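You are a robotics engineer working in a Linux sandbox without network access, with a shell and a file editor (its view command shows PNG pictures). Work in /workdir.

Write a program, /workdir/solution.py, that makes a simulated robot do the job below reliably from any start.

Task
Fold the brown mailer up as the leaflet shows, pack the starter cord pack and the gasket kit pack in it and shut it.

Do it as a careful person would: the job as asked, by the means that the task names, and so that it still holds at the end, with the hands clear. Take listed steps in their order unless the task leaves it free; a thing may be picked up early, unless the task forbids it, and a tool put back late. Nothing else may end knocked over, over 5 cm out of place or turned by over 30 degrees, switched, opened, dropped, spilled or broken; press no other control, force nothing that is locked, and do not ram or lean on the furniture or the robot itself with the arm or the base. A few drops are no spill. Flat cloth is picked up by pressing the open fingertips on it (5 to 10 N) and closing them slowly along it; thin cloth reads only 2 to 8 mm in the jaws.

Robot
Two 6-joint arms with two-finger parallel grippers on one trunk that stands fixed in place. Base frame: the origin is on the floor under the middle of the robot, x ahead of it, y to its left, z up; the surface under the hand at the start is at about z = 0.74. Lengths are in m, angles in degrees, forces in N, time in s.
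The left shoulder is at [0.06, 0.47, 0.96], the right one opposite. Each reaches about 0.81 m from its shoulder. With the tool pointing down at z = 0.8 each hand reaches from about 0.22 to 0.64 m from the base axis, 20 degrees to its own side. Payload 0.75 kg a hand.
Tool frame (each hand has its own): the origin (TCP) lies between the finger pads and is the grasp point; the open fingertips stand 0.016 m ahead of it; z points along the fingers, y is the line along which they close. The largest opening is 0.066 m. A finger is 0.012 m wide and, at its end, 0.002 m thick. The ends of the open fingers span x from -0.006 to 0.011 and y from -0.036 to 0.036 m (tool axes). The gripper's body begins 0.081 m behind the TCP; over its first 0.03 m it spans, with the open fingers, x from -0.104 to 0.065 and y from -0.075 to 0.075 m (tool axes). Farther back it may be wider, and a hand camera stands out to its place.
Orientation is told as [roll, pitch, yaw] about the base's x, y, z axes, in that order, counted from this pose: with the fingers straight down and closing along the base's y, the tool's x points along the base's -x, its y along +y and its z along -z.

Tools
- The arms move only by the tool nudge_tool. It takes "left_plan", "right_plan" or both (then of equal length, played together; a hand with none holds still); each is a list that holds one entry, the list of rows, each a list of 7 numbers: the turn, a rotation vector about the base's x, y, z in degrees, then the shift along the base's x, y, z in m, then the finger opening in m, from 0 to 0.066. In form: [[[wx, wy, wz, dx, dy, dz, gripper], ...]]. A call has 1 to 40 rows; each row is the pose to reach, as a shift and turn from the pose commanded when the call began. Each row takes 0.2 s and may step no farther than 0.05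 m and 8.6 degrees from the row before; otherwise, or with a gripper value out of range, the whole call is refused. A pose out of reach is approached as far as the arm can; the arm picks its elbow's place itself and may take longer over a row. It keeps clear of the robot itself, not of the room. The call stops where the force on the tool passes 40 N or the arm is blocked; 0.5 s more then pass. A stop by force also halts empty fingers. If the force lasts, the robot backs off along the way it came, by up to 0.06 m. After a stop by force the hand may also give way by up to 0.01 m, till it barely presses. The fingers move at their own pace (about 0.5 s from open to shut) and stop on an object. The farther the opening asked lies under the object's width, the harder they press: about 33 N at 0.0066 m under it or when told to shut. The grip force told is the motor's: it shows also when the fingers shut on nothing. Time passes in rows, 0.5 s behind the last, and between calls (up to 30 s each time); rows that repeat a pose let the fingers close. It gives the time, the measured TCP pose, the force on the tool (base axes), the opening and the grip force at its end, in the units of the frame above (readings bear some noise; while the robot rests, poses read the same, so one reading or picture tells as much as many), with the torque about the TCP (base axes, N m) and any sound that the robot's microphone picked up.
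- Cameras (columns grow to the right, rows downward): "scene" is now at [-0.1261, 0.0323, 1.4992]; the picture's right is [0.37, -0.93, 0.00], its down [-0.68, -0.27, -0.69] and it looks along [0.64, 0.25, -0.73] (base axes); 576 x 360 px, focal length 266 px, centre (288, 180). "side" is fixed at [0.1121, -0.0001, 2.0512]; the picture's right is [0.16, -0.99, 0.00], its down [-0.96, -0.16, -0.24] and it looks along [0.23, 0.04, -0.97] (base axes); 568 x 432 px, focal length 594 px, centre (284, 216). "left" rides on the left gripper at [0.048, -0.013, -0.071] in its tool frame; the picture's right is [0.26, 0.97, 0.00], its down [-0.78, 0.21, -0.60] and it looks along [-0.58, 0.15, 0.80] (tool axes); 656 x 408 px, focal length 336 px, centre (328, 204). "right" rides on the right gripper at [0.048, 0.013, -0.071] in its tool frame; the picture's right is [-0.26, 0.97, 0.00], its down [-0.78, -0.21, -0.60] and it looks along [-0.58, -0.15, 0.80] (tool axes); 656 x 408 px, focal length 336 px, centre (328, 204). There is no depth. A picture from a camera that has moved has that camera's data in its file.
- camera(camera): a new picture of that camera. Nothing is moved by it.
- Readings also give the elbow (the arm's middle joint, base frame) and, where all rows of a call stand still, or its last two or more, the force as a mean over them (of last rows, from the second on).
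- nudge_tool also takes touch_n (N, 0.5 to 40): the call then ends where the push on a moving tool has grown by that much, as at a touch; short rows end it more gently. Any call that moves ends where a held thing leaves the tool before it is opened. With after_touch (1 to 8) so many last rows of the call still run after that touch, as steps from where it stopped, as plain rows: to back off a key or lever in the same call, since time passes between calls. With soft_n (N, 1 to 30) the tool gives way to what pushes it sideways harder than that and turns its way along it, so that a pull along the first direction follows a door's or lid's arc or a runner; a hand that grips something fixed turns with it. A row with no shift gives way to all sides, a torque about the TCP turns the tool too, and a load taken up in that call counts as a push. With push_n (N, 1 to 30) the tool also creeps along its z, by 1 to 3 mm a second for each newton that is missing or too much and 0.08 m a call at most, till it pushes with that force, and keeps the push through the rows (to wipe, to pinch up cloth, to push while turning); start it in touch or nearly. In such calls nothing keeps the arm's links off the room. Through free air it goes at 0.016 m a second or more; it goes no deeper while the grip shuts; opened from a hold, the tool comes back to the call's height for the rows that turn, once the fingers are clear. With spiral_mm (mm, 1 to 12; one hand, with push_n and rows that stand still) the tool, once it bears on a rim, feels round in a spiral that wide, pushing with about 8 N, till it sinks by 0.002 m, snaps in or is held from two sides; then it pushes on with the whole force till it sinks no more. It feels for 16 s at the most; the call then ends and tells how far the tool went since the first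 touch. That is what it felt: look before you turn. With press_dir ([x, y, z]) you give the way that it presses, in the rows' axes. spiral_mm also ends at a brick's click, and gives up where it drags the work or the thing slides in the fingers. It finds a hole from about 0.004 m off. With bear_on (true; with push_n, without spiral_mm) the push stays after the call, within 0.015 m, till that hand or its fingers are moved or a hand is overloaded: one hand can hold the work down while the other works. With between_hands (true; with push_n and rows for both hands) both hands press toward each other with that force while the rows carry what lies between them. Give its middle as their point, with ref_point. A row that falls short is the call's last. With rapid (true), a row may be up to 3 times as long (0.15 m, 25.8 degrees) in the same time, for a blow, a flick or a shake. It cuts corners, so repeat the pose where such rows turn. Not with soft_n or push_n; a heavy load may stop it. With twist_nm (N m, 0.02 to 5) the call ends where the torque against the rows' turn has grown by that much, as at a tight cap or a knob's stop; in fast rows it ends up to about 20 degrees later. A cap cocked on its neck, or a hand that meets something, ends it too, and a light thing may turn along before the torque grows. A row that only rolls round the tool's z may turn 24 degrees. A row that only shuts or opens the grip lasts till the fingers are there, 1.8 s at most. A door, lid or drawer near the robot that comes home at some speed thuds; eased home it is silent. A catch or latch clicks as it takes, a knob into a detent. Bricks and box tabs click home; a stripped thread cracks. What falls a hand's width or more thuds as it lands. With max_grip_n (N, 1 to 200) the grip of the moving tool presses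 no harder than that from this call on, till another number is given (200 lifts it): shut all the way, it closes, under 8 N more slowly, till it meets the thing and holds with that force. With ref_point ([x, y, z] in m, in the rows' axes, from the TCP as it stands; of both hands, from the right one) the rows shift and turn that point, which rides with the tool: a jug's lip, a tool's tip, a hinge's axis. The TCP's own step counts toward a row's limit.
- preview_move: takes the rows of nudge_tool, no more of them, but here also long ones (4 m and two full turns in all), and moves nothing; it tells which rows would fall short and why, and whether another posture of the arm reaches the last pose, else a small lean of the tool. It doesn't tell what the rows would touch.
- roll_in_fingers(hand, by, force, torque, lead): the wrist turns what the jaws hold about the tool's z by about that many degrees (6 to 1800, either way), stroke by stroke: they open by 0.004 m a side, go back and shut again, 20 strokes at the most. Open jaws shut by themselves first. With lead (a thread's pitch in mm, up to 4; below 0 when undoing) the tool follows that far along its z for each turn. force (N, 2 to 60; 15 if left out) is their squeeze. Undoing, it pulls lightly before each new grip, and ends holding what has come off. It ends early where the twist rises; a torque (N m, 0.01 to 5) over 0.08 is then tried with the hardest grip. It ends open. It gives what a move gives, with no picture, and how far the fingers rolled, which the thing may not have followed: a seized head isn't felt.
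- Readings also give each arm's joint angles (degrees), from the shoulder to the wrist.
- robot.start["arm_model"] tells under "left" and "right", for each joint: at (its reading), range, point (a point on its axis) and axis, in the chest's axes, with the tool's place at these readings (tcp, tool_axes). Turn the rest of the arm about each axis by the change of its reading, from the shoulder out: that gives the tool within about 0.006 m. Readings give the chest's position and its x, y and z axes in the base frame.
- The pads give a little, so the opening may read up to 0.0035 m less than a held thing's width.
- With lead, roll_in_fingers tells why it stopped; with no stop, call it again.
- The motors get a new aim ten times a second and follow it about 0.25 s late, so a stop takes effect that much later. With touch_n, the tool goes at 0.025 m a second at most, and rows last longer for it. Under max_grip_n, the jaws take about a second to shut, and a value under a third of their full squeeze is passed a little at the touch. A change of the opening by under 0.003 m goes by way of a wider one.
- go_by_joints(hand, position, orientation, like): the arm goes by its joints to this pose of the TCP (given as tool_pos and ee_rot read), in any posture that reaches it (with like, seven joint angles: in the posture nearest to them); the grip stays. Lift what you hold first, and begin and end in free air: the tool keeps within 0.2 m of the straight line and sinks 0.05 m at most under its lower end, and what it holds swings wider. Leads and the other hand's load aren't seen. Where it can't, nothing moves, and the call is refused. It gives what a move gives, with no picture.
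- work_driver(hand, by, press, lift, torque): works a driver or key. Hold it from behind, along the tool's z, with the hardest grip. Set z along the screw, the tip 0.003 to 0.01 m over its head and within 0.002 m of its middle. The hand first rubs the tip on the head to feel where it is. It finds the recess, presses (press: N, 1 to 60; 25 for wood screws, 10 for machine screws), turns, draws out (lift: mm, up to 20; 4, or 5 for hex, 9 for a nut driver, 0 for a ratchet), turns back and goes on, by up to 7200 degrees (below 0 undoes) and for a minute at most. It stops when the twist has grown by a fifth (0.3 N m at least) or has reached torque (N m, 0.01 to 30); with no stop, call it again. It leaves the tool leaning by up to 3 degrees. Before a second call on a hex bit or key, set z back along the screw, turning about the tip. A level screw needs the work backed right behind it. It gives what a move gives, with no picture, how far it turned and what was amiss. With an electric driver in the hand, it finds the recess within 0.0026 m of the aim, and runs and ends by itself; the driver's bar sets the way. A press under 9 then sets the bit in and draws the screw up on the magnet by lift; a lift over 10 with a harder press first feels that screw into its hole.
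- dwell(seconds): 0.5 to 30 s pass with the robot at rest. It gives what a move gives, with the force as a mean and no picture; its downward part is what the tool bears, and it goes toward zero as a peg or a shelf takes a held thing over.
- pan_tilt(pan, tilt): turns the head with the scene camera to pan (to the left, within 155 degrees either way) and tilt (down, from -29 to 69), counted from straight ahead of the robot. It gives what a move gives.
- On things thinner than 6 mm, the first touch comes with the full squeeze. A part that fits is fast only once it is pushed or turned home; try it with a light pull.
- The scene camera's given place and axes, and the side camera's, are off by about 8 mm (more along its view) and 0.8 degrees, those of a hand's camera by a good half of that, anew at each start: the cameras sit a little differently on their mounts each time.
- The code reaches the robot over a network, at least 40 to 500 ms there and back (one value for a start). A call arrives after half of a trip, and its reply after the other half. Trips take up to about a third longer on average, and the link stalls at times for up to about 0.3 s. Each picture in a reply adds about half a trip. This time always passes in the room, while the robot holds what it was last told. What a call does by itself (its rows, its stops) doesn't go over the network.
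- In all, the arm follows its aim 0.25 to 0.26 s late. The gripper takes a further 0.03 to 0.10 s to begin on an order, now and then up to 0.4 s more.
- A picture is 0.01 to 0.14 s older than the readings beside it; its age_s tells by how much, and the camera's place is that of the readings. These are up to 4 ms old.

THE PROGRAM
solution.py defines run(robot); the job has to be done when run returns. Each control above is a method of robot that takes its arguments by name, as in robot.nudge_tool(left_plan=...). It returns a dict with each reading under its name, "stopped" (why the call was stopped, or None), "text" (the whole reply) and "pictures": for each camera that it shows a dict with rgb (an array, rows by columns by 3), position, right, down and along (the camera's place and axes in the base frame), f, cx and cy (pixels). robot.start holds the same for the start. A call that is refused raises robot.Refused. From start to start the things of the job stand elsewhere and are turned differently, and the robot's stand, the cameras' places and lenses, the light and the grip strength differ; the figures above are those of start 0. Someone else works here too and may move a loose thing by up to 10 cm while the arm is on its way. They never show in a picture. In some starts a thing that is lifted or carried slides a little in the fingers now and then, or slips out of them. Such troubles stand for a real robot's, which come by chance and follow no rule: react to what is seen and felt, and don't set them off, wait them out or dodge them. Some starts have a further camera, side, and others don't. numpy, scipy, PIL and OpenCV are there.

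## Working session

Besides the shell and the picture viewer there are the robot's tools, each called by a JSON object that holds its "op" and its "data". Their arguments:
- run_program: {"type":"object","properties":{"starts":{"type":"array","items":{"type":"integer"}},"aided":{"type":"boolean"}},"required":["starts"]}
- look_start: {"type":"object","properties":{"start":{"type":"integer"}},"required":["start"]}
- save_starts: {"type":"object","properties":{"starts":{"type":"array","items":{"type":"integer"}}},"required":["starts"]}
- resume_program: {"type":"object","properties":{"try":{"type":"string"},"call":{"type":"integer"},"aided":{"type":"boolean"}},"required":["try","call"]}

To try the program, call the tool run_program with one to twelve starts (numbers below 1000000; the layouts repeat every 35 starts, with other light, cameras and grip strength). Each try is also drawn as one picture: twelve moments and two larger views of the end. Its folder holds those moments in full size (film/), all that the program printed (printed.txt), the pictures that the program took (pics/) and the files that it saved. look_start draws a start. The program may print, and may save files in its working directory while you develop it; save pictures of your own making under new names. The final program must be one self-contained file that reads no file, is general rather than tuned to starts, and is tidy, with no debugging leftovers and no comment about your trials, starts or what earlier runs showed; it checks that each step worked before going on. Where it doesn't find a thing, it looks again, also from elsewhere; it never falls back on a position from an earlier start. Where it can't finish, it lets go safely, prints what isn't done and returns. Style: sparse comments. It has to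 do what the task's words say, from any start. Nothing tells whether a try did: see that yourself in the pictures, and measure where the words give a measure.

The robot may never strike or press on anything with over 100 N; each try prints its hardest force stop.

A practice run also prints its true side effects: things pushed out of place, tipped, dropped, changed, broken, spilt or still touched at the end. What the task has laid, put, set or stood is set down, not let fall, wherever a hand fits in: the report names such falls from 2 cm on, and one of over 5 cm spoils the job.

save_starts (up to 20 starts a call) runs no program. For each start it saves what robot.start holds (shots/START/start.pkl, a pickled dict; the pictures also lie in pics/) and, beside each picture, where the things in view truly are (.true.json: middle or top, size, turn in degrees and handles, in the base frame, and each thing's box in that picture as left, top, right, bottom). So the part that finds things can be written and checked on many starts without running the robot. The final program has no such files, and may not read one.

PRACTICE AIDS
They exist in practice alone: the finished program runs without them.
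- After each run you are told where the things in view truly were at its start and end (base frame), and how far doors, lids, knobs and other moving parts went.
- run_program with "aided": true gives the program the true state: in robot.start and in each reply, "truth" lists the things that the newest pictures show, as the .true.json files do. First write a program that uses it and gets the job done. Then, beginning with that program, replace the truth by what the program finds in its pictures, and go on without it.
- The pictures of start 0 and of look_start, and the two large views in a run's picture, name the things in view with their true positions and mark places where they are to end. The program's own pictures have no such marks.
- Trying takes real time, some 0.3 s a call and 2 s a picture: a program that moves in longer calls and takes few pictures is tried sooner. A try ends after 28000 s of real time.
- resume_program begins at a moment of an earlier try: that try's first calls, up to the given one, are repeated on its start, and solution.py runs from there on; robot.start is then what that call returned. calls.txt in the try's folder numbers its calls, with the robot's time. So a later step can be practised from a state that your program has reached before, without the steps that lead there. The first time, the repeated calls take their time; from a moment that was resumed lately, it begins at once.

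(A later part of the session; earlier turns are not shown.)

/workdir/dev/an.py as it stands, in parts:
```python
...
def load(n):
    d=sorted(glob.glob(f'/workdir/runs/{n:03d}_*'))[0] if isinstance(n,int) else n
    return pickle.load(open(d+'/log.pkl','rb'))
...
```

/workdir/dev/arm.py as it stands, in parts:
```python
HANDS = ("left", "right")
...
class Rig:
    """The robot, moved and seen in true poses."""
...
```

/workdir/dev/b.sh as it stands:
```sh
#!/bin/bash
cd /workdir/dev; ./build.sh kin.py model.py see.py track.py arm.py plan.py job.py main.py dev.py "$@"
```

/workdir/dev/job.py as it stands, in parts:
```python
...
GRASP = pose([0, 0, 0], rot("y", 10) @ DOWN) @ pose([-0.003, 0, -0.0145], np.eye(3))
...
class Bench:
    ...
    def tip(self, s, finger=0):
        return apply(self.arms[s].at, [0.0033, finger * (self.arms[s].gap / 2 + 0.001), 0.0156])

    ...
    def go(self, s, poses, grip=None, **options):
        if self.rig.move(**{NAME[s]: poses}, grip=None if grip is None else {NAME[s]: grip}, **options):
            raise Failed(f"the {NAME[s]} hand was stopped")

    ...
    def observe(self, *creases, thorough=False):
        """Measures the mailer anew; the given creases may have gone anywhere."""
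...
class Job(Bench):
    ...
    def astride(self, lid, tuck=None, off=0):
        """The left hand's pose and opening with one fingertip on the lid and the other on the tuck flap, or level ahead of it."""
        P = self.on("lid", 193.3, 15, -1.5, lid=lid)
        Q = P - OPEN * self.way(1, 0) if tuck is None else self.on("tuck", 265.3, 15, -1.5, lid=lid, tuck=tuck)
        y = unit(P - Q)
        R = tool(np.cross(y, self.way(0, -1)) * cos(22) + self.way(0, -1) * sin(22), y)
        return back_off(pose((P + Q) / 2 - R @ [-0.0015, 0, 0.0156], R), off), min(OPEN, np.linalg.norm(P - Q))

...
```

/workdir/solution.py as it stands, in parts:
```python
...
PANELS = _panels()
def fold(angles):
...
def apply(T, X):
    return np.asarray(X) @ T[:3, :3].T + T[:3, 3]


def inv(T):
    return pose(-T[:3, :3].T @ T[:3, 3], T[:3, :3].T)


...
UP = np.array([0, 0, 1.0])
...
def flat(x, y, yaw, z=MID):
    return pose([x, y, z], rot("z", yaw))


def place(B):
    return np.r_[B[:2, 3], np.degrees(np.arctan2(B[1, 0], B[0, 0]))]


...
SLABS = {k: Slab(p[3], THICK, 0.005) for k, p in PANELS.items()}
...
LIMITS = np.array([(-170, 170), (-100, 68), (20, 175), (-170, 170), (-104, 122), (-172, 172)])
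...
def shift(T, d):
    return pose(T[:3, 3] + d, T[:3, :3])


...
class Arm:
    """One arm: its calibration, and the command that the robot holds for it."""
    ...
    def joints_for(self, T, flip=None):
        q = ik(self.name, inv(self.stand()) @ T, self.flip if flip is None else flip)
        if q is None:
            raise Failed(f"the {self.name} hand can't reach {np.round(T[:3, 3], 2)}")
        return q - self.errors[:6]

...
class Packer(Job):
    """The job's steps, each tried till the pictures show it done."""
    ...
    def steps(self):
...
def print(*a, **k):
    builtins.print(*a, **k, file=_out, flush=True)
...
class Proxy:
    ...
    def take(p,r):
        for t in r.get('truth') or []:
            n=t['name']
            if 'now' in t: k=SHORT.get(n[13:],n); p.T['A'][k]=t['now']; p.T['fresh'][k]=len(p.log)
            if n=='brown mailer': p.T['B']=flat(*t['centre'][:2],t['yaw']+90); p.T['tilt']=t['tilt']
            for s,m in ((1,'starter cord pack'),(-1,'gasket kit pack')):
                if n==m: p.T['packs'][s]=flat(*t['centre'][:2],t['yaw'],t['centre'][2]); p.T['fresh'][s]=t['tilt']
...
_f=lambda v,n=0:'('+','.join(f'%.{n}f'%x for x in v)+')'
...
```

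{"op": "run_program", "data": {"starts": [21022,17505], "aided": true}}

```text
start 21022: the program ran to its end; ended at 1103 s after 557 calls; force stops 0; side effects: none; picture: runs/096_start21022/film.png
truly, at the start (base frame, m): brown mailer middle [0.376, -0.048, 0.741], turned -110.0 degrees; starter cord pack middle [0.449, 0.302, 0.749], turned 96.0 degrees; brown mailer inside top [0.38, -0.05, 0.743], turned -110.0 degrees; gasket kit pack middle [0.574, -0.337, 0.749], turned 15.0 degrees; brown mailer left front ear middle [0.335, 0.09, 0.741], turned to -0.0 degrees (shut 90.0, open 0.0); brown mailer left wall top middle [0.432, 0.102, 0.741], turned to 0.0 degrees (shut 90.0, open 0.0); brown mailer left outer wall middle [0.42, 0.069, 0.741], turned to -0.0 degrees (shut 90.0, open 0.0); brown mailer left inner wall middle [0.444, 0.134, 0.741], turned to 0.0 degrees (shut 90.0, open 0.0); brown mailer right back ear middle [0.417, -0.186, 0.741], turned to 0.0 degrees (shut 90.0, open 0.0); brown mailer right inner wall middle [0.308, -0.23, 0.741], turned to 0.0 degrees (shut 90.0, open 0.0); brown mailer right wall top middle [0.32, -0.198, 0.741], turned to 0.0 degrees (shut 90.0, open 0.0); brown mailer right lid wing middle [0.503, -0.208, 0.741], turned to 0.0 degrees (shut 90.0, open 0.0); brown mailer right outer wall middle [0.332, -0.165, 0.741], turned to -0.0 degrees (shut 90.0, open 0.0); brown mailer front wall middle [0.294, -0.018, 0.741], turned to 0.0 degrees (shut 90.0, open 0.0); brown mailer left back ear middle [0.497, 0.029, 0.741], turned to 0.0 degrees (shut 90.0, open 0.0); brown mailer back wall middle [0.459, -0.079, 0.741], turned to -0.0 degrees (shut 90.0, open 0.0)
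truly, at the end (base frame, m): brown mailer middle [0.399, -0.002, 0.741], turned -91.0 degrees; starter cord pack middle [0.402, 0.032, 0.752], turned -1.0 degrees; brown mailer inside top [0.403, -0.002, 0.743], turned -91.0 degrees; gasket kit pack middle [0.404, -0.034, 0.752], turned -1.0 degrees; brown mailer right wall top middle [0.398, -0.092, 0.805], turned to 79.7 degrees (shut 90.0, open 0.0); brown mailer left wall top middle [0.401, 0.088, 0.805], turned to 79.9 degrees (shut 90.0, open 0.0); brown mailer right front ear middle [0.365, -0.092, 0.773], turned to 89.5 degrees (shut 90.0, open 0.0); brown mailer right outer wall middle [0.398, -0.095, 0.773], turned to 89.6 degrees (shut 90.0, open 0.0); brown mailer right lid wing middle [0.401, -0.084, 0.779], turned to 89.0 degrees (shut 90.0, open 0.0); brown mailer right inner wall middle [0.398, -0.088, 0.775], turned to 99.6 degrees (shut 90.0, open 0.0); brown mailer left front ear middle [0.367, 0.089, 0.773], turned to 89.5 degrees (shut 90.0, open 0.0); brown mailer left outer wall middle [0.401, 0.092, 0.773], turned to 89.6 degrees (shut 90.0, open 0.0); brown mailer right back ear middle [0.43, -0.093, 0.772], turned to 89.5 degrees (shut 90.0, open 0.0); brown mailer left lid wing middle [0.403, 0.08, 0.779], turned to 89.0 degrees (shut 90.0, open 0.0); brown mailer left inner wall middle [0.401, 0.084, 0.775], turned to 99.4 degrees (shut 90.0, open 0.0); brown mailer left back ear middle [0.432, 0.088, 0.772], turned to 89.5 degrees (shut 90.0, open 0.0)
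truly, parts that move: brown mailer left front ear turns from 90 (shut) to 0 (open) degrees: -0 at the start, -25.6 to 152.4 on the way, 89.5 at the end; brown mailer left wall top turns from 90 (shut) to 0 (open) degrees: 0 at the start, -0.6 to 97.7 on the way, 79.9 at the end; brown mailer left outer wall turns from 90 (shut) to 0 (open) degrees: -0 at the start, -0 to 90.4 on the way, 89.6 at the end; brown mailer left inner wall turns from 90 (shut) to 0 (open) degrees: 0 at the start, -0.5 to 110.6 on the way, 99.4 at the end; brown mailer right back ear turns from 90 (shut) to 0 (open) degrees: 0 at the start, -26.5 to 152.1 on the way, 89.5 at the end; brown mailer right inner wall turns from 90 (shut) to 0 (open) degrees: 0 at the start, 0 to 110.5 on the way, 99.6 at the end; brown mailer right wall top turns from 90 (shut) to 0 (open) degrees: 0 at the start, 0 to 94 on the way, 79.7 at the end; brown mailer right lid wing turns from 90 (shut) to 0 (open) degrees: 0 at the start, 0 to 96.8 on the way, 89 at the end

start 17505: the program ran to its end; ended at 1128 s after 542 calls; force stops 0; side effects: none; picture: runs/096_start17505/film.png
truly, at the start (base frame, m): brown mailer middle [0.342, 0.07, 0.741], turned -118.0 degrees; starter cord pack middle [0.516, 0.373, 0.749], turned -113.0 degrees; brown mailer inside top [0.346, 0.068, 0.743], turned -118.0 degrees; gasket kit pack middle [0.533, -0.25, 0.749], turned 72.0 degrees; brown mailer left inner wall middle [0.433, 0.242, 0.741], turned to 0.0 degrees (shut 90.0, open 0.0); brown mailer left wall top middle [0.417, 0.211, 0.741], turned to 0.0 degrees (shut 90.0, open 0.0); brown mailer left front ear middle [0.319, 0.212, 0.741], turned to -0.0 degrees (shut 90.0, open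 0.0); brown mailer left outer wall middle [0.401, 0.18, 0.741], turned to -0.0 degrees (shut 90.0, open 0.0); brown mailer left back ear middle [0.473, 0.131, 0.741], turned to 0.0 degrees (shut 90.0, open 0.0); brown mailer front wall middle [0.265, 0.111, 0.741], turned to 0.0 degrees (shut 90.0, open 0.0); brown mailer back wall middle [0.42, 0.029, 0.741], turned to -0.0 degrees (shut 90.0, open 0.0); brown mailer left lid wing middle [0.546, 0.081, 0.741], turned to 0.0 degrees (shut 90.0, open 0.0); brown mailer lid middle [0.497, -0.012, 0.741], turned to -0.0 degrees (shut 90.0, open 0.0); brown mailer right front ear middle [0.212, 0.009, 0.741], turned to -0.0 degrees (shut 90.0, open 0.0); brown mailer right outer wall middle [0.284, -0.041, 0.741], turned to -0.0 degrees (shut 90.0, open 0.0); brown mailer right back ear middle [0.365, -0.072, 0.741], turned to 0.0 degrees (shut 90.0, open 0.0)
truly, at the end (base frame, m): brown mailer middle [0.394, 0.005, 0.741], turned -90.0 degrees; starter cord pack middle [0.395, 0.039, 0.752], turned -180.0 degrees; brown mailer inside top [0.398, 0.005, 0.743], turned -90.0 degrees; gasket kit pack middle [0.397, -0.028, 0.752], turned 180.0 degrees; brown mailer left wall top middle [0.393, 0.095, 0.805], turned to 81.2 degrees (shut 90.0, open 0.0); brown mailer right wall top middle [0.394, -0.085, 0.805], turned to 80.4 degrees (shut 90.0, open 0.0); brown mailer left front ear middle [0.36, 0.095, 0.773], turned to 89.5 degrees (shut 90.0, open 0.0); brown mailer left outer wall middle [0.393, 0.098, 0.773], turned to 89.6 degrees (shut 90.0, open 0.0); brown mailer left lid wing middle [0.397, 0.087, 0.779], turned to 89.0 degrees (shut 90.0, open 0.0); brown mailer left inner wall middle [0.393, 0.091, 0.775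], turned to 98.1 degrees (shut 90.0, open 0.0); brown mailer right front ear middle [0.361, -0.085, 0.773], turned to 89.5 degrees (shut 90.0, open 0.0); brown mailer right outer wall middle [0.394, -0.089, 0.773], turned to 89.6 degrees (shut 90.0, open 0.0); brown mailer right lid wing middle [0.397, -0.077, 0.779], turned to 89.0 degrees (shut 90.0, open 0.0); brown mailer right inner wall middle [0.394, -0.081, 0.775], turned to 98.9 degrees (shut 90.0, open 0.0); brown mailer left back ear middle [0.425, 0.095, 0.772], turned to 89.5 degrees (shut 90.0, open 0.0); brown mailer right back ear middle [0.426, -0.085, 0.772], turned to 89.5 degrees (shut 90.0, open 0.0)
truly, parts that move: brown mailer left inner wall turns from 90 (shut) to 0 (open) degrees: 0 at the start, -0.3 to 106.7 on the way, 98.1 at the end; brown mailer left wall top turns from 90 (shut) to 0 (open) degrees: 0 at the start, -1.4 to 97.9 on the way, 81.2 at the end; brown mailer left front ear turns from 90 (shut) to 0 (open) degrees: -0 at the start, -25.5 to 153.7 on the way, 89.5 at the end; brown mailer left outer wall turns from 90 (shut) to 0 (open) degrees: -0 at the start, -0 to 90.3 on the way, 89.6 at the end; brown mailer left back ear turns from 90 (shut) to 0 (open) degrees: 0 at the start, -24.1 to 154.9 on the way, 89.5 at the end; brown mailer front wall turns from 90 (shut) to 0 (open) degrees: 0 at the start, 0 to 145 on the way, 86.3 at the end; brown mailer back wall turns from 90 (shut) to 0 (open) degrees: -0 at the start, -0 to 146.4 on the way, 89.1 at the end; brown mailer left lid wing turns from 90 (shut) to 0 (open) degrees: 0 at the start, 0 to 96.5 on the way, 89 at the end
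```

```bash
cd /workdir; cp keep/final_095.py solution.py; ls -l --time-style=full-iso runs/096_start21022/{solution.py,out.txt,film.png} runs/096_start21022/pics/00[0-3]*png | cut -c30-; grep -h -A40 "== .* crease the tuck" runs/096_start21022/out.txt | cut -c1-160; grep -h -B1 -A14 "== .* raise the front" runs/096_start17505/out.txt | cut -c1-160; grep -h "astride(70, 101)" runs/*/out.txt | cut -c1-140 | tail -50
```

```text
373 1970-01-01 00:00:00.000000000 +0000 runs/096_start21022/film.png
135 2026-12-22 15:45:56.997518195 +0000 runs/096_start21022/out.txt
193 1970-01-01 00:00:00.000000000 +0000 runs/096_start21022/pics/000_left.png
510 1970-01-01 00:00:00.000000000 +0000 runs/096_start21022/pics/000_right.png
374 1970-01-01 00:00:00.000000000 +0000 runs/096_start21022/pics/000_scene.png
197 1970-01-01 00:00:00.000000000 +0000 runs/096_start21022/pics/000_side.png
759 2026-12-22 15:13:30.599468514 +0000 runs/096_start21022/solution.py
== #491 10 crease the tuck flap t=975
#496 OBS confirm:crease_tuck (389,-1,-1) 0.82  
#498 gripped l tip (70,37,206) push (-1,1,0) F6 g2 box(-0,-0,-1)  
#499 twisted l tip (56,38,167) push (2,-3,-6) F14 g2 box(-0,1,-2) t9 lid=3 tuck=104 
#503 off l tip (31,89,211) push (-1,1,1) F11 g30 box(2,-0,-2) lid=-0 tuck=57 
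#509 OBS review:until (390,-1,-2) 0.80 tuck=54 
== #509 11 shut the lid t=1012
#517 OBS confirm:wings (391,-1,-2) 0.81  
#519 gripped l tip (63,117,122) push (-1,1,1) F12 g2 box(3,-1,-1) lid=3 
#519 gripped r tip (64,-118,123) push (-1,-1,0) F5 g2 box(3,-1,-1)  
#521 pushed l tip (25,76,122) push (-1,-4,2) F17 g6 box(2,1,-1) wingL=98 wingR=96 
#521 pushed r tip (27,-75,123) push (-3,3,2) F16 g5 box(2,1,-1)  
#523 eased l tip (-8,82,82) push (0,0,-1) F12 g4 box(2,0,-1) wingL=87 wingR=87 
#523 eased r tip (-8,-83,83) push (1,-1,-1) F8 g3 box(2,0,-1)  
#525 left wing l tip (-54,94,85) push (-1,-0,0) F13 g26 box(2,-1,0) lid=40 
#533 OBS wings:shut (393,-0,-1) 0.77 lid=39 
#538 OBS confirm:shut (394,-0,-1) 0.75  
#539 astride(np.float64(39.47116738711858), np.float64(59.08989461691093)) l tip (-15,21,135) push (-1,-1,-1) F21 g66 box(-1,-1,-1) tuck=63 
#541 left wing r tip (-57,-89,81) push (-1,0,1) F12 g26 box(-1,-1,-1)  
#546 astride(70, 101) l tip (-32,18,79) push (0,0,-0) F6 g48 box(3,-2,-1) back=89 lid=71 tuck=99 
#547 astride(72,) l tip (-45,20,89) push (1,-1,-1) F14 g66 box(1,-1,-1) lid=73 
#548 astride(98,) l tip (-47,17,63) push (2,-3,-7) F14 g66 box(2,-3,-1) lid=93 tuck=86 wingL=89 
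#550 astride(75,) l tip (-48,21,82) push (0,-0,1) F8 g66 box(1,-2,-1) wingR=89 
#557 OBS review:until (395,-2,-1) 0.87 lid=93 wingL=89 wingR=80  ERR:wingR=89
DONE 1101.9
   pack -1 (532,-256,71) 
== #77 2 raise the front wall t=142
#77 room 0.007 r tip (176,-319,280) push (-0,-0,1) F3 g66 box(-0,0,-0)  
#82 OBS pick:park (346,67,-28) 0.95  
#84 gripped r tip (317,-196,8) push (0,1,-0) F14 g48 box(0,0,-0)  
#87 down r tip (328,-234,9) push (1,1,-2) F5 g48 box(0,0,-0)  
#95 OBS review:until (346,66,-28) 0.95  
#101 OBS confirm:drag (346,66,-28) 0.81  
#113 OBS review:until (338,-15,-37) 0.95  
#118 OBS confirm:hold (338,-15,-37) 0.87  
#123 OBS wall:action (338,-15,-37) 0.92  
#126 pushed l tip (-82,141,-1) push (-1,-8,-2) F18 g66 box(1,-2,1)  
#127 lifted l tip (-82,118,42) push (0,-4,-6) F8 g66 box(2,-3,1) fearL=54 
#131 OBS wall:action (338,-19,-37) 0.86 fearL=24 
#134 gripped l tip (-89,106,21) push (2,-1,-2) F14 g2 box(1,-0,1) fearL=49 front=2 
#139 front l tip (-33,110,32) push (-2,-1,-3) F20 g3 box(7,-2,3) t2 back=2 fearL=-24 fearR=-12 front=143 
#712 astride(70, 101) l tip (-32,18,80) push (2,-1,-2) F6 g48   
#549 astride(70, 101) l tip (-32,18,80) push (1,0,-1) F6 g49   
#525 astride(70, 101) l tip (-32,20,79) push (2,-3,-2) F5 g48   
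#504 astride(70, 101) l tip (-31,18,79) push (-1,2,1) F6 g49   
#505 astride(70, 101) l tip (-32,19,81) push (3,-3,-4) F5 g51   
#555 astride(70, 101) l tip (-31,19,80) push (2,-2,-3) F5 g47   
#565 astride(70, 101) l tip (-31,19,80) push (1,-1,-1) F6 g49 box(2,-0,-1) lid=70 tuck=99 
#534 astride(70, 101) l tip (-31,18,81) push (1,-0,-1) F5 g49 box(2,-2,-1) lid=71 tuck=98 
#566 astride(70, 101) l tip (-32,18,80) push (1,-1,-1) F5 g49 box(2,-2,-1) lid=72 tuck=97 wingL=88 
#506 astride(70, 101) l tip (-32,19,80) push (2,-1,-2) F5 g49 box(1,-2,-2) lid=70 tuck=99 
#538 astride(70, 101) l tip (-32,17,81) push (1,-0,-2) F7 g47 box(0,-3,-1) lid=68 tuck=104 
#537 astride(70, 101) l tip (-30,18,82) push (-1,1,-1) F8 g47 box(-2,-2,0) lid=69 tuck=108 wingL=88 
#527 astride(70, 101) l tip (-31,18,81) push (1,-1,-2) F7 g49 box(2,-1,-1) lid=72 tuck=97 wingL=88 
#522 astride(70, 101) l tip (-32,19,81) push (3,-3,-3) F6 g51 box(1,-1,-1) lid=70 tuck=99 wingL=88 
#524 astride(70, 101) l tip (-32,18,79) push (0,0,-0) F6 g51 box(3,0,0) lid=71 tuck=98 wingL=89 
#653 astride(70, 101) l tip (-32,19,81) push (3,-2,-3) F6 g51 box(2,-2,-1) back=89 lid=71 tuck=98 
#526 astride(70, 101) l tip (-32,18,81) push (2,-1,-2) F7 g52 box(-0,-1,-0) lid=70 tuck=99 
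#526 astride(70, 101) l tip (-32,19,81) push (2,-2,-3) F5 g50 box(-0,0,0) lid=69 tuck=103 wingL=88 wingR=88 
#500 astride(70, 101) l tip (-32,17,81) push (0,0,-1) F6 g47 box(2,-1,-0) back=90 lid=69 tuck=102 wingL=88 
#649 astride(70, 101) l tip (-32,19,80) push (2,-2,-2) F7 g45 box(2,-2,-1) lid=72 tuck=99 wingL=89 wingR=89 
#540 astride(70, 101) l tip (-33,19,80) push (2,-2,-2) F5 g48 box(-0,-2,-1) lid=73 tuck=98 wingL=89 wingR=89 
#571 astride(70, 101) l tip (-32,19,81) push (2,-1,-2) F6 g47 box(-1,-1,0) back=88 lid=72 tuck=101 wingL=88 
#531 astride(70, 101) l tip (-31,19,79) push (0,-0,-0) F5 g49 box(2,1,1) lid=72 tuck=97 wingL=88 
#517 astride(70, 101) l tip (-32,18,81) push (2,-2,-3) F7 g47 box(1,-1,-0) lid=70 tuck=103 
#525 astride(70, 101) l tip (-33,19,79) push (2,-2,-2) F5 g48 box(2,-1,0) back=91 lid=71 tuck=100 wingL=89 
#523 astride(70, 101) l tip (-33,19,79) push (2,-2,-2) F4 g48 box(5,-2,-0) lid=73 tuck=99 
#536 astride(70, 101) l tip (-34,19,78) push (1,-1,-1) F4 g46 box(2,-2,-0) lid=73 tuck=100 wingL=89 
#549 astride(70, 101) l tip (-31,18,81) push (1,-1,-1) F6 g52 box(2,-0,-0) lid=70 tuck=97 wingL=88 
#526 astride(70, 101) l tip (-34,18,80) push (3,-2,-3) F6 g48 box(1,-1,0) back=90 lid=70 tuck=101 wingL=89 
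#507 astride(70, 101) l tip (-31,19,82) push (2,-2,-3) F5 g47 box(0,-3,-1) lid=71 tuck=102 wingL=88 
#517 astride(70, 101) l tip (-34,19,78) push (3,-3,-3) F5 g47 box(-1,-1,-1) lid=72 tuck=100 wingL=89 
#542 astride(70, 101) l tip (-30,19,82) push (2,-2,-3) F6 g47 box(2,-2,-1) lid=71 tuck=101 
#524 astride(70, 101) l tip (-33,18,79) push (1,-0,-1) F5 g47 box(-1,-1,0) back=91 lid=70 tuck=104 
#500 astride(70, 101) l tip (-33,18,80) push (2,-1,-2) F7 g46 box(0,-2,-1) lid=72 tuck=99 wingL=89 
#531 astride(70, 101) l tip (-33,18,80) push (3,-2,-3) F4 g52 box(-2,1,0) lid=68 tuck=102 
#517 astride(70, 101) l tip (-31,18,80) push (0,0,-1) F6 g49 box(2,-3,-1) lid=71 tuck=99 
#532 astride(70, 101) l tip (-32,18,78) push (-1,1,0) F9 g51 box(4,-3,-1) front=85 lid=72 tuck=99 wingL=89 
#506 astride(70, 101) l tip (-33,18,80) push (2,-1,-2) F5 g48 box(1,-3,-0) lid=71 tuck=99 wingL=89 wingR=89 
#524 astride(70, 101) l tip (-33,18,79) push (2,-1,-2) F7 g46 box(-1,1,1) lid=72 tuck=102 wingL=89 
#583 astride(70, 101) l tip (-31,19,79) push (1,-1,-2) F5 g52 box(2,-2,-0) lid=69 tuck=100 wingL=89 
#525 astride(70, 101) l tip (-33,19,78) push (2,-1,-2) F6 g48 box(2,1,-0) lid=72 tuck=99 wingL=89 wingR=89 
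#505 astride(70, 101) l tip (-33,18,80) push (3,-2,-3) F6 g46 box(-0,-1,-1) lid=71 tuck=102 
#549 astride(70, 101) l tip (-31,19,80) push (1,-1,-1) F6 g48 box(2,-3,-0) lid=71 tuck=98 wingL=89 wingR=88 
#575 astride(70, 101) l tip (-33,18,79) push (1,-0,-1) F5 g46 box(-1,2,-0) lid=72 tuck=103 wingL=89 
#579 astride(70, 101) l tip (-33,18,79) push (1,-1,-1) F5 g49 box(0,-1,-0) lid=71 tuck=100 wingL=89 
#650 astride(70, 101) l tip (-33,19,78) push (0,0,-0) F6 g48 box(6,-0,-1) lid=74 tuck=99 
#584 astride(70, 101) l tip (-32,18,82) push (2,-2,-4) F8 g49 box(-2,-0,0) lid=66 tuck=106 
#600 astride(70, 101) l tip (-32,19,79) push (2,-1,-2) F4 g47 box(3,0,-2) lid=73 tuck=98 wingL=89 
#529 astride(70, 101) l tip (-31,17,81) push (-0,1,-1) F7 g49 box(3,-1,-0) back=89 lid=70 tuck=99 wingL=88 
#546 astride(70, 101) l tip (-32,18,79) push (0,0,-0) F6 g48 box(3,-2,-1) back=89 lid=71 tuck=99 
```

```bash
cd /workdir/dev; cat > e42.py <<'E'
def run(robot):
    p=Proxy(robot); j=p.job=Packer(Rig(p))
    p.log=pickle.load(open('/workdir/runs/096_start21022/lite.pkl','rb'))[:545]
    J,A,R,p.T=pickle.loads(p.log[-1]['state']); j.__dict__.update(J); j.rig.__dict__.update(R)
    def true(tag):
        T=p.T; B=T['C']@T['B']; a=j.arms[1]
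        print(tag,'box',_f(place(B)*[1e3,1e3,1],1),'tilt',T['tilt'],'tips',[_f(apply(inv(B),j.tip(1,f))*1000) for f in (1,-1)],'g%.1f'%(a.gap*1e3),{k:T['A'][k] for k in ('front','back','lid','tuck','wingL','wingR')})
    now={h:dict(j.rig.arms[h].__dict__) for h in HANDS}
    for h in HANDS: j.rig.arms[h].__dict__.update(A[h])
    true('096'); old={h:j.rig.arms[h].at for h in HANDS}
    for h in HANDS: j.rig.arms[h].__dict__.update(q=now[h]['q'],gap=now[h]['gap'])
    p.take(robot.start); true('095')
    try:
        B,ang=j.B,dict(j.angles)
        with suppress(Failed): j.observe()
        print('seen',_f(place(j.B)*[1e3,1e3,1],1),j.angles['lid'],j.angles['tuck'])
        j.B,j.angles=B,ang
        lid,tuck=39.5,59.1
        def through(*steps):
            j.go(1,*zip(*[j.astride(*x) for x in steps]),step=0.005,turn=4,hold=1); true(str(steps[-1]))
        turning=[(min(lid+more,52),max(tuck,t)) for more,t in ((4,70),(8,80),(10,92),(12,103))]
        through(*turning)
        for x in ((60,103),(66,103)):
            B,ang=j.B,dict(j.angles)
            through(x); j.angles.update(lid=x[0]+1,tuck=100)
            with suppress(Failed): j.observe()
            j.B,j.angles=B,ang
        through((70,103)); through((72,))
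    except Exception: print(traceback.format_exc())
E
./b.sh e42.py; sed -n 40,80p arm.py; sed -n 138,205p arm.py; sed -n 86,98p job.py; sed -n 507,518p job.py; grep -n "^GRASP" job.py
```

```text
    def __init__(self, name):
        self.name, self.sign = name, SIGN[name]
        self.errors = np.zeros(12)
        self.mount = MOUNT[name]
        self.grip, self.gap, self.flip = OPEN, OPEN, False
        self.cmd = self.aim = self.q = None
        self.unsure = False

    def stand(self, errors=None):
        e, c = self.errors if errors is None else errors, shoulder(self.name)
        R = Rot.from_rotvec(e[6:9]).as_matrix()
        return pose(c - R @ c + e[9:12], R)

    def true(self, q, errors=None):
        e = self.errors if errors is None else errors
        return self.stand(e) @ fk(self.name, q + e[:6])[0]

    def joints_for(self, T, flip=None):
        q = ik(self.name, inv(self.stand()) @ T, self.flip if flip is None else flip)
        if q is None:
            raise Failed(f"the {self.name} hand can't reach {np.round(T[:3, 3], 2)}")
        return q - self.errors[:6]

    def reaches(self, T, flip=None):
        try:
            q = self.joints_for(T, flip)
        except Failed:
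            return False
        return bool(np.all((q > LIMITS[:, 0]) & (q < LIMITS[:, 1])))

    def pressing(self, T, force):
        """The aim with which the tool, held up at T, pushes with this force."""
        q = self.joints_for(T)
        return self.true(q + np.degrees(jacobian(self.name, q)[:3].T @ force / SPRING))

    @property
    def at(self):
        return self.true(self.q)


class Rig:
    def command(self, h, C, flip=None):
        like = np.insert(ik(h, C, self.arms[h].flip if flip is None else flip), 2, 0.0)
        try:
            self.note(self.robot.go_by_joints(hand=h, position=C[:3, 3].tolist(), orientation=to_rpy(C[:3, :3]).tolist(), like=like.tolist()))
        except self.robot.Refused:
            return False
        self.arms[h].cmd, self.arms[h].unsure = C, False
        return True

    def jump(self, h, q, splits=2):
        """Goes to a posture by the joints, in halves where the whole way is refused."""
        if self.command(h, fk(h, q - sag(q))[0], q[4] < 0):
            self.arms[h].aim = self.arms[h].true(q)
        elif splits:
            self.jump(h, (self.arms[h].q + q) / 2, splits - 1)
            self.jump(h, q, splits - 1)
        else:
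            raise Failed(f"the {h} arm found no way")

    def commands(self, h, poses):
        """The poses to command so that the true tool follows the given ones in spite of friction and sag."""
        a, out = self.arms[h], []
        last, way = a.q, np.zeros(6)
        for T in poses:
            q = a.joints_for(T)
            way = np.clip(way + (q - last) / 0.06, -1, 1)
            last = q
            out.append(fk(h, q + way * STICK - sag(q))[0])
        return out

    def move(self, step=0.03, turn=7.0, hold=0, grip=None, by_joints=False, **options):
        """Takes the true tools through the poses given as left= and right=, with one opening for each or for all."""
        ways = {h: options.pop(h) for h in HANDS if h in options}
        ways = {h: [w] if isinstance(w, np.ndarray) else list(w) for h, w in ways.items()}
        for h in ways:
            if self.arms[h].unsure:
                self.command(h, self.arms[h].cmd)
        count = len(next(iter(ways.values())))
        poses, gaps = {h: [self.arms[h].aim] for h in ways}, {h: [self.arms[h].grip] for h in ways}
        for k in range(count):
            ends = {h: (poses[h][-1], w[k]) for h, w in ways.items()}
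            n = max(max(d / step, t / turn) for d, t in (apart(*e) for e in ends.values()))
            if by_joints:
                n = max(n, *(np.abs(self.arms[h].joints_for(A) - self.arms[h].joints_for(B)).max() / turn for h, (A, B) in ends.items()))
            n = max(1, int(np.ceil(n - 1e-6)))
            for h, (A, B) in ends.items():
                a, parts = self.arms[h], (np.arange(n) + 1) / n
                if by_joints:
                    qa, qb = a.joints_for(A), a.joints_for(B)
                    poses[h] += [a.true(qa + (qb - qa) * t) for t in parts]
                else:
                    poses[h] += [between(A, B, t) for t in parts]
                g = (grip or {}).get(h, a.grip)
                gaps[h] += [g] * n if np.isscalar(g) else list(gaps[h][-1] + (g[k] - gaps[h][-1]) * parts)
        for g in gaps.values():
            for i in range(1, len(g) - 1):
                if min(abs(g[i] - g[i - 1]), abs(g[-1] - g[i]) or 1) < 0.0033:
                    g[i] = g[i - 1]
        poses, gaps = ({h: p[1:] + p[-1:] * hold for h, p in d.items()} for d in (poses, gaps))
        wanted = {h: [self.arms[h].cmd] + self.commands(h, p) for h, p in poses.items()}
        rows = []
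        for i in range(len(next(iter(poses.values())))):
            n = int(max(max(d / 0.049, t / 8.4) for d, t in (apart(c[i], c[i + 1]) for c in wanted.values()))) + 1
            rows += [{h: (between(c[i], c[i + 1], (k + 1) / n), poses[h][i], gaps[h][i]) for h, c in wanted.items()} for k in range(n)]
        for i in range(0, len(rows), 40):
            if stopped := self.send(rows[i:i + 40], options):
                return stopped

    def fly(self, s, T, grip=None, load=None, flip=False):
        """Takes a hand through free air to a pose or a posture."""
        arm, room = self.arms[s], self.room(s, self.carried)
        self.let_go(s)
        if T.ndim == 2 and not arm.reaches(T, flip):
            raise Failed(f"the {arm.name} hand can't reach {np.round(T[:3, 3], 2)}")
        way = room.route(arm, arm.joints_for(T, flip) if T.ndim == 2 else T, max(arm.grip, grip or 0), load)
        if min(q[4] * np.sign(arm.q[4]) for q in way + [arm.q]) < 15:
            for q in way:
                self.rig.jump(arm.name, q)
            way = way[-1:]
        self.go(s, [arm.true(q) for q in way], grip, by_joints=True, step=0.045, turn=8)

    def roomiest(self, s, poses, gap):
        """Of these poses at a pack, the one that leaves the hand room and little to roll, and that room."""
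        arm, room, rated = self.arms[s], self.room(s, s), []
        for T in poses:
            if arm.reaches(T, False):
                q = arm.joints_for(T, False)
                free = room.clearance(*spheres(arm, q, gap))[0]
                rated.append((abs(q[5] + 120) - 2e4 * min(free, 0.002), free, T))
        if not rated:
            raise Failed("a pack is out of reach")
        return min(rated, key=lambda r: r[0])[:0:-1]

17:GRASP = pose([0, 0, 0], rot("y", 10) @ DOWN) @ pose([-0.003, 0, -0.0145], np.eye(3))
```

{"op": "resume_program", "data": {"try": "095_start21022", "call": 545, "aided": true}}

```text
start 21022: the program ran to its end; ended at 1094 s after 17 calls; force stops 1, the hardest at 40 N; side effects: none; picture: runs/097_start21022/film.png
truly, at the start (base frame, m): brown mailer middle [0.376, -0.048, 0.741], turned -110.0 degrees; starter cord pack middle [0.449, 0.302, 0.749], turned 96.0 degrees; brown mailer inside top [0.38, -0.05, 0.743], turned -110.0 degrees; gasket kit pack middle [0.574, -0.337, 0.749], turned 15.0 degrees; brown mailer left front ear middle [0.335, 0.09, 0.741], turned to -0.0 degrees (shut 90.0, open 0.0); brown mailer left wall top middle [0.432, 0.102, 0.741], turned to 0.0 degrees (shut 90.0, open 0.0); brown mailer left outer wall middle [0.42, 0.069, 0.741], turned to -0.0 degrees (shut 90.0, open 0.0); brown mailer left inner wall middle [0.444, 0.134, 0.741], turned to 0.0 degrees (shut 90.0, open 0.0); brown mailer right back ear middle [0.417, -0.186, 0.741], turned to 0.0 degrees (shut 90.0, open 0.0); brown mailer right inner wall middle [0.308, -0.23, 0.741], turned to 0.0 degrees (shut 90.0, open 0.0); brown mailer right wall top middle [0.32, -0.198, 0.741], turned to 0.0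 degrees (shut 90.0, open 0.0); brown mailer right lid wing middle [0.503, -0.208, 0.741], turned to 0.0 degrees (shut 90.0, open 0.0); brown mailer right outer wall middle [0.332, -0.165, 0.741], turned to -0.0 degrees (shut 90.0, open 0.0); brown mailer front wall middle [0.294, -0.018, 0.741], turned to 0.0 degrees (shut 90.0, open 0.0); brown mailer left back ear middle [0.497, 0.029, 0.741], turned to 0.0 degrees (shut 90.0, open 0.0); brown mailer back wall middle [0.459, -0.079, 0.741], turned to -0.0 degrees (shut 90.0, open 0.0)
truly, at the end (base frame, m): brown mailer middle [0.427, 0.004, 0.741], turned -94.0 degrees; starter cord pack middle [0.448, 0.402, 0.749], turned 0.0 degrees; brown mailer inside top [0.431, 0.004, 0.743], turned -94.0 degrees; gasket kit pack middle [0.574, -0.337, 0.749], turned 15.0 degrees; brown mailer front wall middle [0.369, 0.008, 0.773], turned to 86.1 degrees (shut 90.0, open 0.0); brown mailer left front ear middle [0.4, 0.097, 0.773], turned to 88.3 degrees (shut 90.0, open 0.0); brown mailer left inner wall middle [0.435, 0.117, 0.804], turned to 63.0 degrees (shut 90.0, open 0.0); brown mailer lid middle [0.487, 0.0, 0.859], turned to 1.1 degrees (shut 90.0, open 0.0); brown mailer right front ear middle [0.387, -0.086, 0.773], turned to 83.1 degrees (shut 90.0, open 0.0); brown mailer tuck flap middle [0.465, 0.001, 0.93], turned to 56.6 degrees (shut 90.0, open 0.0); brown mailer left back ear middle [0.466, 0.092, 0.773], turned to 89.6 degrees (shut 90.0, open 0.0); brown mailer back wall middle [0.485, 0.0, 0.773], turned to 87.9 degrees (shut 90.0, open 0.0); brown mailer left outer wall middle [0.436, 0.121, 0.762], turned to 41.3 degrees (shut 90.0, open 0.0); brown mailer left wall top middle [0.437, 0.144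, 0.787], turned to 48.8 degrees (shut 90.0, open 0.0); brown mailer left lid wing middle [0.495, 0.105, 0.86], turned to -0.6 degrees (shut 90.0, open 0.0); brown mailer right back ear middle [0.454, -0.096, 0.772], turned to 72.1 degrees (shut 90.0, open 0.0)
truly, parts that move: brown mailer left front ear turns from 90 (shut) to 0 (open) degrees: -0 at the start, -25 to 150.7 on the way, 88.3 at the end; brown mailer left wall top turns from 90 (shut) to 0 (open) degrees: 0 at the start, 0 to 97.2 on the way, 48.8 at the end; brown mailer left outer wall turns from 90 (shut) to 0 (open) degrees: -0 at the start, -0 to 90 on the way, 41.3 at the end; brown mailer left inner wall turns from 90 (shut) to 0 (open) degrees: 0 at the start, 0 to 111.9 on the way, 63 at the end; brown mailer right back ear turns from 90 (shut) to 0 (open) degrees: 0 at the start, -25.5 to 152.1 on the way, 72.1 at the end; brown mailer right inner wall turns from 90 (shut) to 0 (open) degrees: 0 at the start, 0 to 2.7 on the way, 0.3 at the end; brown mailer right wall top turns from 90 (shut) to 0 (open) degrees: 0 at the start, -0.1 to 3.3 on the way, 0.2 at the end; brown mailer right lid wing turns from 90 (shut) to 0 (open) degrees: 0 at the start, 0 to 0.4 on the way, 0.4 at the end
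```

```bash
cd /workdir; cp keep/final_095.py solution.py; cat runs/097*/out.txt | cut -c1-260; cat dev/kin.py
```

```text
096 box (392.5,-1.9,-1.5) tilt 0 tips ['(16,22,121)', '(-47,22,146)'] g66.1 {'front': 86.3, 'back': 88.4, 'lid': 39.0, 'tuck': 62.9, 'wingL': 87.2, 'wingR': 87.2}
095 box (423.5,3.8,-4.5) tilt 0 tips ['(-12,15,124)', '(-73,12,152)'] g66.0 {'front': 86.1, 'back': 74.8, 'lid': 1.9, 'tuck': 90.5, 'wingL': -0.6, 'wingR': 0.4}
#549 OBS run:<module> (394,0,-2) 0.14  front back lid tuck outerR wingL wingR  ERR(-29.4,-6.0,2.7) ERR:topL=49 ERR:outerL=41 ERR:innerL=63 ERR:wingR=0 ERR:back=75 ERR:lid=2 ERR:tuck=90 ERR:wingL=-1
seen (394.2,-0.5,-0.9) 39.41873499579707 55.3492748572736
(51.5, 103) box (423.5,2.8,-4.5) tilt 0 tips ['(-24,14,109)', '(-72,12,102)'] g47.1 {'front': 86.1, 'back': 89.8, 'lid': 2.0, 'tuck': 68.4, 'wingL': -0.6, 'wingR': 0.4}
(60, 103) box (423.5,2.8,-4.5) tilt 0 tips ['(-31,14,100)', '(-78,11,86)'] g47.1 {'front': 86.1, 'back': 92.4, 'lid': 4.2, 'tuck': 66.9, 'wingL': -0.6, 'wingR': 0.4}
#555 OBS run:<module> (395,4,-4) 0.11  front lid tuck outerR wingR  ERR(-28.6,-1.5,0.4) ERR:topL=49 ERR:outerL=41 ERR:innerL=63 ERR:wingR=0 ERR:lid=4 ERR:tuck=67 ERR:wingL=-1
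(66, 103) box (423.5,2.8,-4.5) tilt 0 tips ['(-34,14,93)', '(-79,11,74)'] g47.1 {'front': 86.1, 'back': 87.9, 'lid': 1.1, 'tuck': 56.6, 'wingL': -0.6, 'wingR': 0.4}
#560 OBS run:<module> (395,3,-4) 0.10  front lid tuck outerR wingR  ERR(-28.1,-2.1,0.6) ERR:topL=49 ERR:outerL=41 ERR:innerL=63 ERR:bearR=72 ERR:lid=1 ERR:tuck=57 ERR:wingL=-1
(70, 103) box (423.5,2.8,-4.5) tilt 0 tips ['(-38,15,88)', '(-82,12,66)'] g47.1 {'front': 86.1, 'back': 87.9, 'lid': 1.1, 'tuck': 56.6, 'wingL': -0.6, 'wingR': 0.4}
(72,) box (423.5,2.8,-4.5) tilt 0 tips ['(-38,14,86)', '(-106,10,90)'] g65.7 {'front': 86.1, 'back': 87.9, 'lid': 1.1, 'tuck': 56.6, 'wingL': -0.6, 'wingR': 0.4}
import numpy as np
from scipy.spatial.transform import Rotation as Rot

DOWN = np.diag([-1.0, 1.0, -1.0])
SIGN = {"left": 1.0, "right": -1.0}
UPPER, FORE, HAND = np.hypot(0.3, 0.06), 0.3, 0.2
KINK = np.degrees(np.arctan2(0.06, 0.3))


def unit(v):
    v = np.asarray(v, float)
    return v / np.linalg.norm(v)


def rot(axis, deg):
    axis = np.eye(3)["xyz".index(axis)] if isinstance(axis, str) else unit(axis)
    return Rot.from_rotvec(axis * np.radians(deg)).as_matrix()


def from_rpy(rpy):
    return Rot.from_euler("xyz", rpy, degrees=True).as_matrix() @ DOWN


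def to_rpy(R):
    return Rot.from_matrix(R @ DOWN).as_euler("xyz", degrees=True)


def pose(p, R):
    T = np.eye(4)
    T[:3, :3], T[:3, 3] = R, p
    return T


def shoulder(hand):
    return np.array([0.06, 0.47 * SIGN[hand], 0.96])


def fk(hand, q):
    s = -SIGN[hand]
    R1 = rot("z", s * q[0])
    R2 = R1 @ rot("y", q[1])
    e = shoulder(hand) + R2 @ [0.06, 0, 0.3]
    R3 = R2 @ rot("y", q[2])
    w = e + R3 @ [0, 0, FORE]
    R6 = R3 @ rot("z", s * q[3]) @ rot("y", q[4]) @ rot("z", s * q[5])
    return pose(w + R6 @ [0, 0, HAND], R6), e, w


def ik(hand, T, flip=False):
    s = -SIGN[hand]
    d = T[:3, 3] - HAND * T[:3, 2] - shoulder(hand)
    r, L = np.hypot(d[0], d[1]), np.linalg.norm(d)
    if L >= UPPER + FORE:
        return None
    q1 = s * np.degrees(np.arctan2(d[1], d[0]))
    a = np.degrees(np.arccos((UPPER**2 + L**2 - FORE**2) / (2 * UPPER * L)))
    b = np.degrees(np.arccos((L**2 - UPPER**2 - FORE**2) / (2 * UPPER * FORE)))
    q2 = np.degrees(np.arctan2(r, d[2])) - a - KINK
    q3 = b + KINK
    W = (rot("z", s * q1) @ rot("y", q2 + q3)).T @ T[:3, :3]
    u, v, w = Rot.from_matrix(W).as_euler("ZYZ", degrees=True)
    if flip:
        u, v, w = u - 180 * np.sign(u), -v, w - 180 * np.sign(w)
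    return np.array([q1, q2, q3, s * u, v, s * w])


def jacobian(hand, q):
    s = -SIGN[hand]
    T, e, w = fk(hand, q)
    R1 = rot("z", s * q[0])
    R3 = R1 @ rot("y", q[1] + q[2])
    axes = [np.array([0, 0, s]), R1[:, 1], R1[:, 1], s * R3[:, 2], (R3 @ rot("z", s * q[3]))[:, 1], s * T[:3, 2]]
    at = [shoulder(hand)] * 2 + [e, w, w, w]
    return np.array([[*np.cross(a, T[:3, 3] - p), *a] for a, p in zip(axes, at)]).T
```

```bash
cd /workdir/dev; cat > t97.py <<'E'
import sys; sys.path.insert(0,'/workdir')
from solution import *
np.set_printoptions(suppress=True,precision=1,linewidth=160)
print(LIMITS.tolist())
a=Arm('left')
for x,y in ((0.33,0.4),(0.4,0.4),(0.45,0.4),(0.48,0.4),(0.48,0.45),(0.48,0.5),(0.4,0.5),(0.33,0.5)):
    for yaw in (180,0):
        T=flat(x,y,yaw,0.749)@GRASP
        print(x,y,yaw,[np.round(a.joints_for(shift(T,h*UP),False)[[3,4,5]]).tolist() for h in (0,0.06)],round(T[2,3]+0.06,3))
a=Arm('right')
for x,y in ((0.525,-0.295),(0.525,-0.35)):
    for yaw in (180,0):
        T=flat(x,y,yaw,0.749)@GRASP
        print(x,y,yaw,[np.round(a.joints_for(shift(T,h*UP),False)[[3,4,5]]).tolist() for h in (0,0.06)])
E
python3 t97.py; sed -n 519,533p job.py; grep -n "roomiest" job.py
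```

```text
[[-170, 170], [-100, 68], [20, 175], [-170, 170], [-104, 122], [-172, 172]]
0.33 0.4 180 [[-13.0, 13.0, -150.0], [-6.0, 27.0, -158.0]] 0.823
0.33 0.4 0 [[3.0, 40.0, 10.0], [3.0, 52.0, 11.0]] 0.823
0.4 0.4 180 [[-7.0, 20.0, -161.0], [-4.0, 32.0, -163.0]] 0.823
0.4 0.4 0 [[2.0, 49.0, 9.0], [2.0, 58.0, 9.0]] 0.823
0.45 0.4 180 [[-5.0, 26.0, -165.0], [-3.0, 36.0, -166.0]] 0.823
0.45 0.4 0 [[2.0, 55.0, 8.0], [2.0, 64.0, 8.0]] 0.823
0.48 0.4 180 [[-4.0, 29.0, -166.0], [-3.0, 38.0, -167.0]] 0.823
0.48 0.4 0 [[2.0, 60.0, 8.0], [2.0, 68.0, 8.0]] 0.823
0.48 0.45 180 [[-1.0, 28.0, -176.0], [-1.0, 38.0, -176.0]] 0.823
0.48 0.45 0 [[1.0, 59.0, 2.0], [0.0, 67.0, 2.0]] 0.823
0.48 0.5 180 [[2.0, 28.0, 174.0], [1.0, 38.0, 175.0]] 0.823
0.48 0.5 0 [[-1.0, 59.0, -3.0], [-1.0, 67.0, -3.0]] 0.823
0.4 0.5 180 [[3.0, 19.0, 171.0], [2.0, 31.0, 173.0]] 0.823
0.4 0.5 0 [[-1.0, 48.0, -4.0], [-1.0, 58.0, -4.0]] 0.823
0.33 0.5 180 [[7.0, 11.0, 166.0], [3.0, 27.0, 170.0]] 0.823
0.33 0.5 0 [[-1.0, 40.0, -4.0], [-1.0, 51.0, -5.0]] 0.823
0.525 -0.295 180 [[-6.0, 40.0, -153.0], [-5.0, 48.0, -154.0]]
0.525 -0.295 0 [[3.0, 71.0, 18.0], [3.0, 78.0, 18.0]]
0.525 -0.35 180 [[-5.0, 37.0, -161.0], [-4.0, 45.0, -162.0]]
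0.525 -0.35 0 [[2.0, 68.0, 12.0], [2.0, 76.0, 13.0]]
    def in_mailer(self, s):
        return SLABS["base"].outside(apply(inv(self.B), self.packs[s][:3, 3])) < 0

    def draw_out(self, s):
        """Draws a pack over the table, away from the mailer, under the shut fingertips."""
        if self.in_mailer(s):
            raise Failed("there's no room to grip the pack")
        d = 0.07 * self.way(0, s)
        top = self.packs[s][:3, 3] + 0.01 * unit(d) + PACKS[s][2] / 2 * UP
        T, _ = self.roomiest(s, [tip_at(top, leaning(-d, tilt, UP) @ rot("z", a)) for tilt in (5, 20) for a in range(0, 360, 30)], 0)
        self.fly(s, shift(T, 0.07 * UP), 0)
        self.go(s, [shift(T, 0.008 * UP), T] + [self.arms[s].pressing(shift(T, k * d), -5 * UP) for k in (0, 1)], step=0.008)
        self.go(s, [shift(T, d), shift(T, d + 0.07 * UP)], step=0.02)
        self.packs[s] = shift(self.packs[s], d)

507:    def roomiest(self, s, poses, gap):
528:        T, _ = self.roomiest(s, [tip_at(top, leaning(-d, tilt, UP) @ rot("z", a)) for tilt in (5, 20) for a in range(0, 360, 30)], 0)
538:            T, free = self.roomiest(s, [before @ flat(0, 0, a, 0) @ GRASP for a in (0, 180)], gap)
```

```bash
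cd /workdir/dev; cat > t98.py <<'E'
import sys; sys.path.insert(0,'/workdir')
from solution import *
c=SLABS['tuck'].corners; xe=c[:,0].max(); print('tuck end',xe,PANELS['tuck'][1],PANELS['lid'][1])
xf=SLABS['front'].corners[:,0].min()
for fr in (86,89):
  top=apply(fold({'front':fr})['front'],np.array([xf,0,0.0015]))
  for back in (88,91):
    out=[]
    for t in (85,90,95,99,103,107):
        for L in np.arange(45,90,0.2):
            p=apply(fold({'back':back,'lid':L,'tuck':t})['tuck'],np.array([xe,0,-0.0015]))
            if p[2]<top[2]: out.append(f'{t}:L{L:.0f} {1000*(p[0]-top[0]):.1f}'); break
    print(fr,back,*out,sep=' | ')
E
python3 t98.py; grep -h "left wing r" ../runs/0[6-9]*/out.txt | grep -o "box([^)]*).*" | sort | uniq -c | sort -k1nr | tr '\n' ';' | tr -s ' '; echo; for f in ../runs/0[6-9]*/out.txt; do a=$(grep -m1 "astride(70, 101)" $f | grep -o "tuck=[0-9]*"); [ -n "$a" ] && echo "$a $(grep -m1 'astride(98,)' $f | grep -o 'lid=[0-9]*') $(grep -m1 'astride(75,)' $f | grep -o 'lid=[0-9]*') $(grep 'OBS' $f | tail -1| grep -o ' lid=[0-9]*')"; done | sed 's/tuck=//;s/lid=//g' | sort -n | tr '\n' ';'
```

```text
tuck end 0.2855 [0.2293 0.     0.    ] [0.1196 0.     0.    ]
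86 | 88 | 85:L66 -10.7 | 90:L65 -6.5 | 95:L64 -2.1 | 99:L64 1.5 | 103:L63 5.2 | 107:L62 9.0
86 | 91 | 85:L63 -14.0 | 90:L62 -9.8 | 95:L61 -5.4 | 99:L61 -1.8 | 103:L60 1.9 | 107:L59 5.7
89 | 88 | 85:L66 -14.0 | 90:L65 -9.8 | 95:L64 -5.4 | 99:L64 -1.8 | 103:L63 1.9 | 107:L62 5.7
89 | 91 | 85:L63 -17.3 | 90:L62 -13.1 | 95:L61 -8.7 | 99:L61 -5.1 | 103:L60 -1.4 | 107:L59 2.4
 4 box(-2,-2,-0) ; 3 box(-1,-1,-1) ; 3 box(-1,-1,1) ; 3 box(-1,0,0) ; 3 box(-2,-2,-1) ; 2 box(-1,-0,-0) ; 2 box(-1,-1,-0) ; 2 box(-1,-2,0) ; 2 box(-1,-3,-0) ; 2 box(-1,0,-0) ; 2 box(-2,-1,-1) ; 2 box(-2,-1,1) ; 2 box(-2,1,-0) ; 2 box(-2,1,0) ; 2 box(-3,-1,0) ; 1 box(-0,-0,-0) ; 1 box(-0,-1,-0) ; 1 box(-0,-1,0) ; 1 box(-0,0,-0) ; 1 box(-1,-0,-1) ; 1 box(-1,-1,0) ; 1 box(-1,-2,-0) ; 1 box(-1,-2,-1) ; 1 box(-1,-2,1) ; 1 box(-1,0,-1) ; 1 box(-2,-0,-0) ; 1 box(-2,-1,0) ; 1 box(-2,-2,0) ; 1 box(-2,-3,-0) ; 1 box(-2,-3,0) ; 1 box(-2,-4,-1) ; 1 box(-3,0,-0) ; 1 box(-3,1,-0) ; 1 box(-3,1,-1) ; 1 box(-3,2,1) ; 1 box(0,-0,0) ; 1 box(0,0,0) ;
97 94   93;97 94   93;97 94   94;97 95   94;98 94   91;98 94   92;98 94   93;98 94   93;98 94   93;98 94   94;98 94   94;99 92   93;99 93  ;99 93  ;99 93  ;99 93   89;99 93   89;99 93   92;99 93   93;99 93   93;99 93   93;99 93   93;99 93   93;99 93   94;99 93   94;99 93   94;99 94  ;99 94   93;99 94   95;100 92   89;100 92   91;100 92   92;100 92   92;100 93  ;100 93   93;100 93   93;100 93   93;101 92   92;101 94   93;101 94   94;102 92  ;102 92   89;102 93  ;102 93   89;102 93   92;102 94   93;102 94   93;103 92   92;103 92   94;103 93   93;103 93   94;104 92   92;104 92   92;105 92   93;106 93   92;108 94   93;
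```

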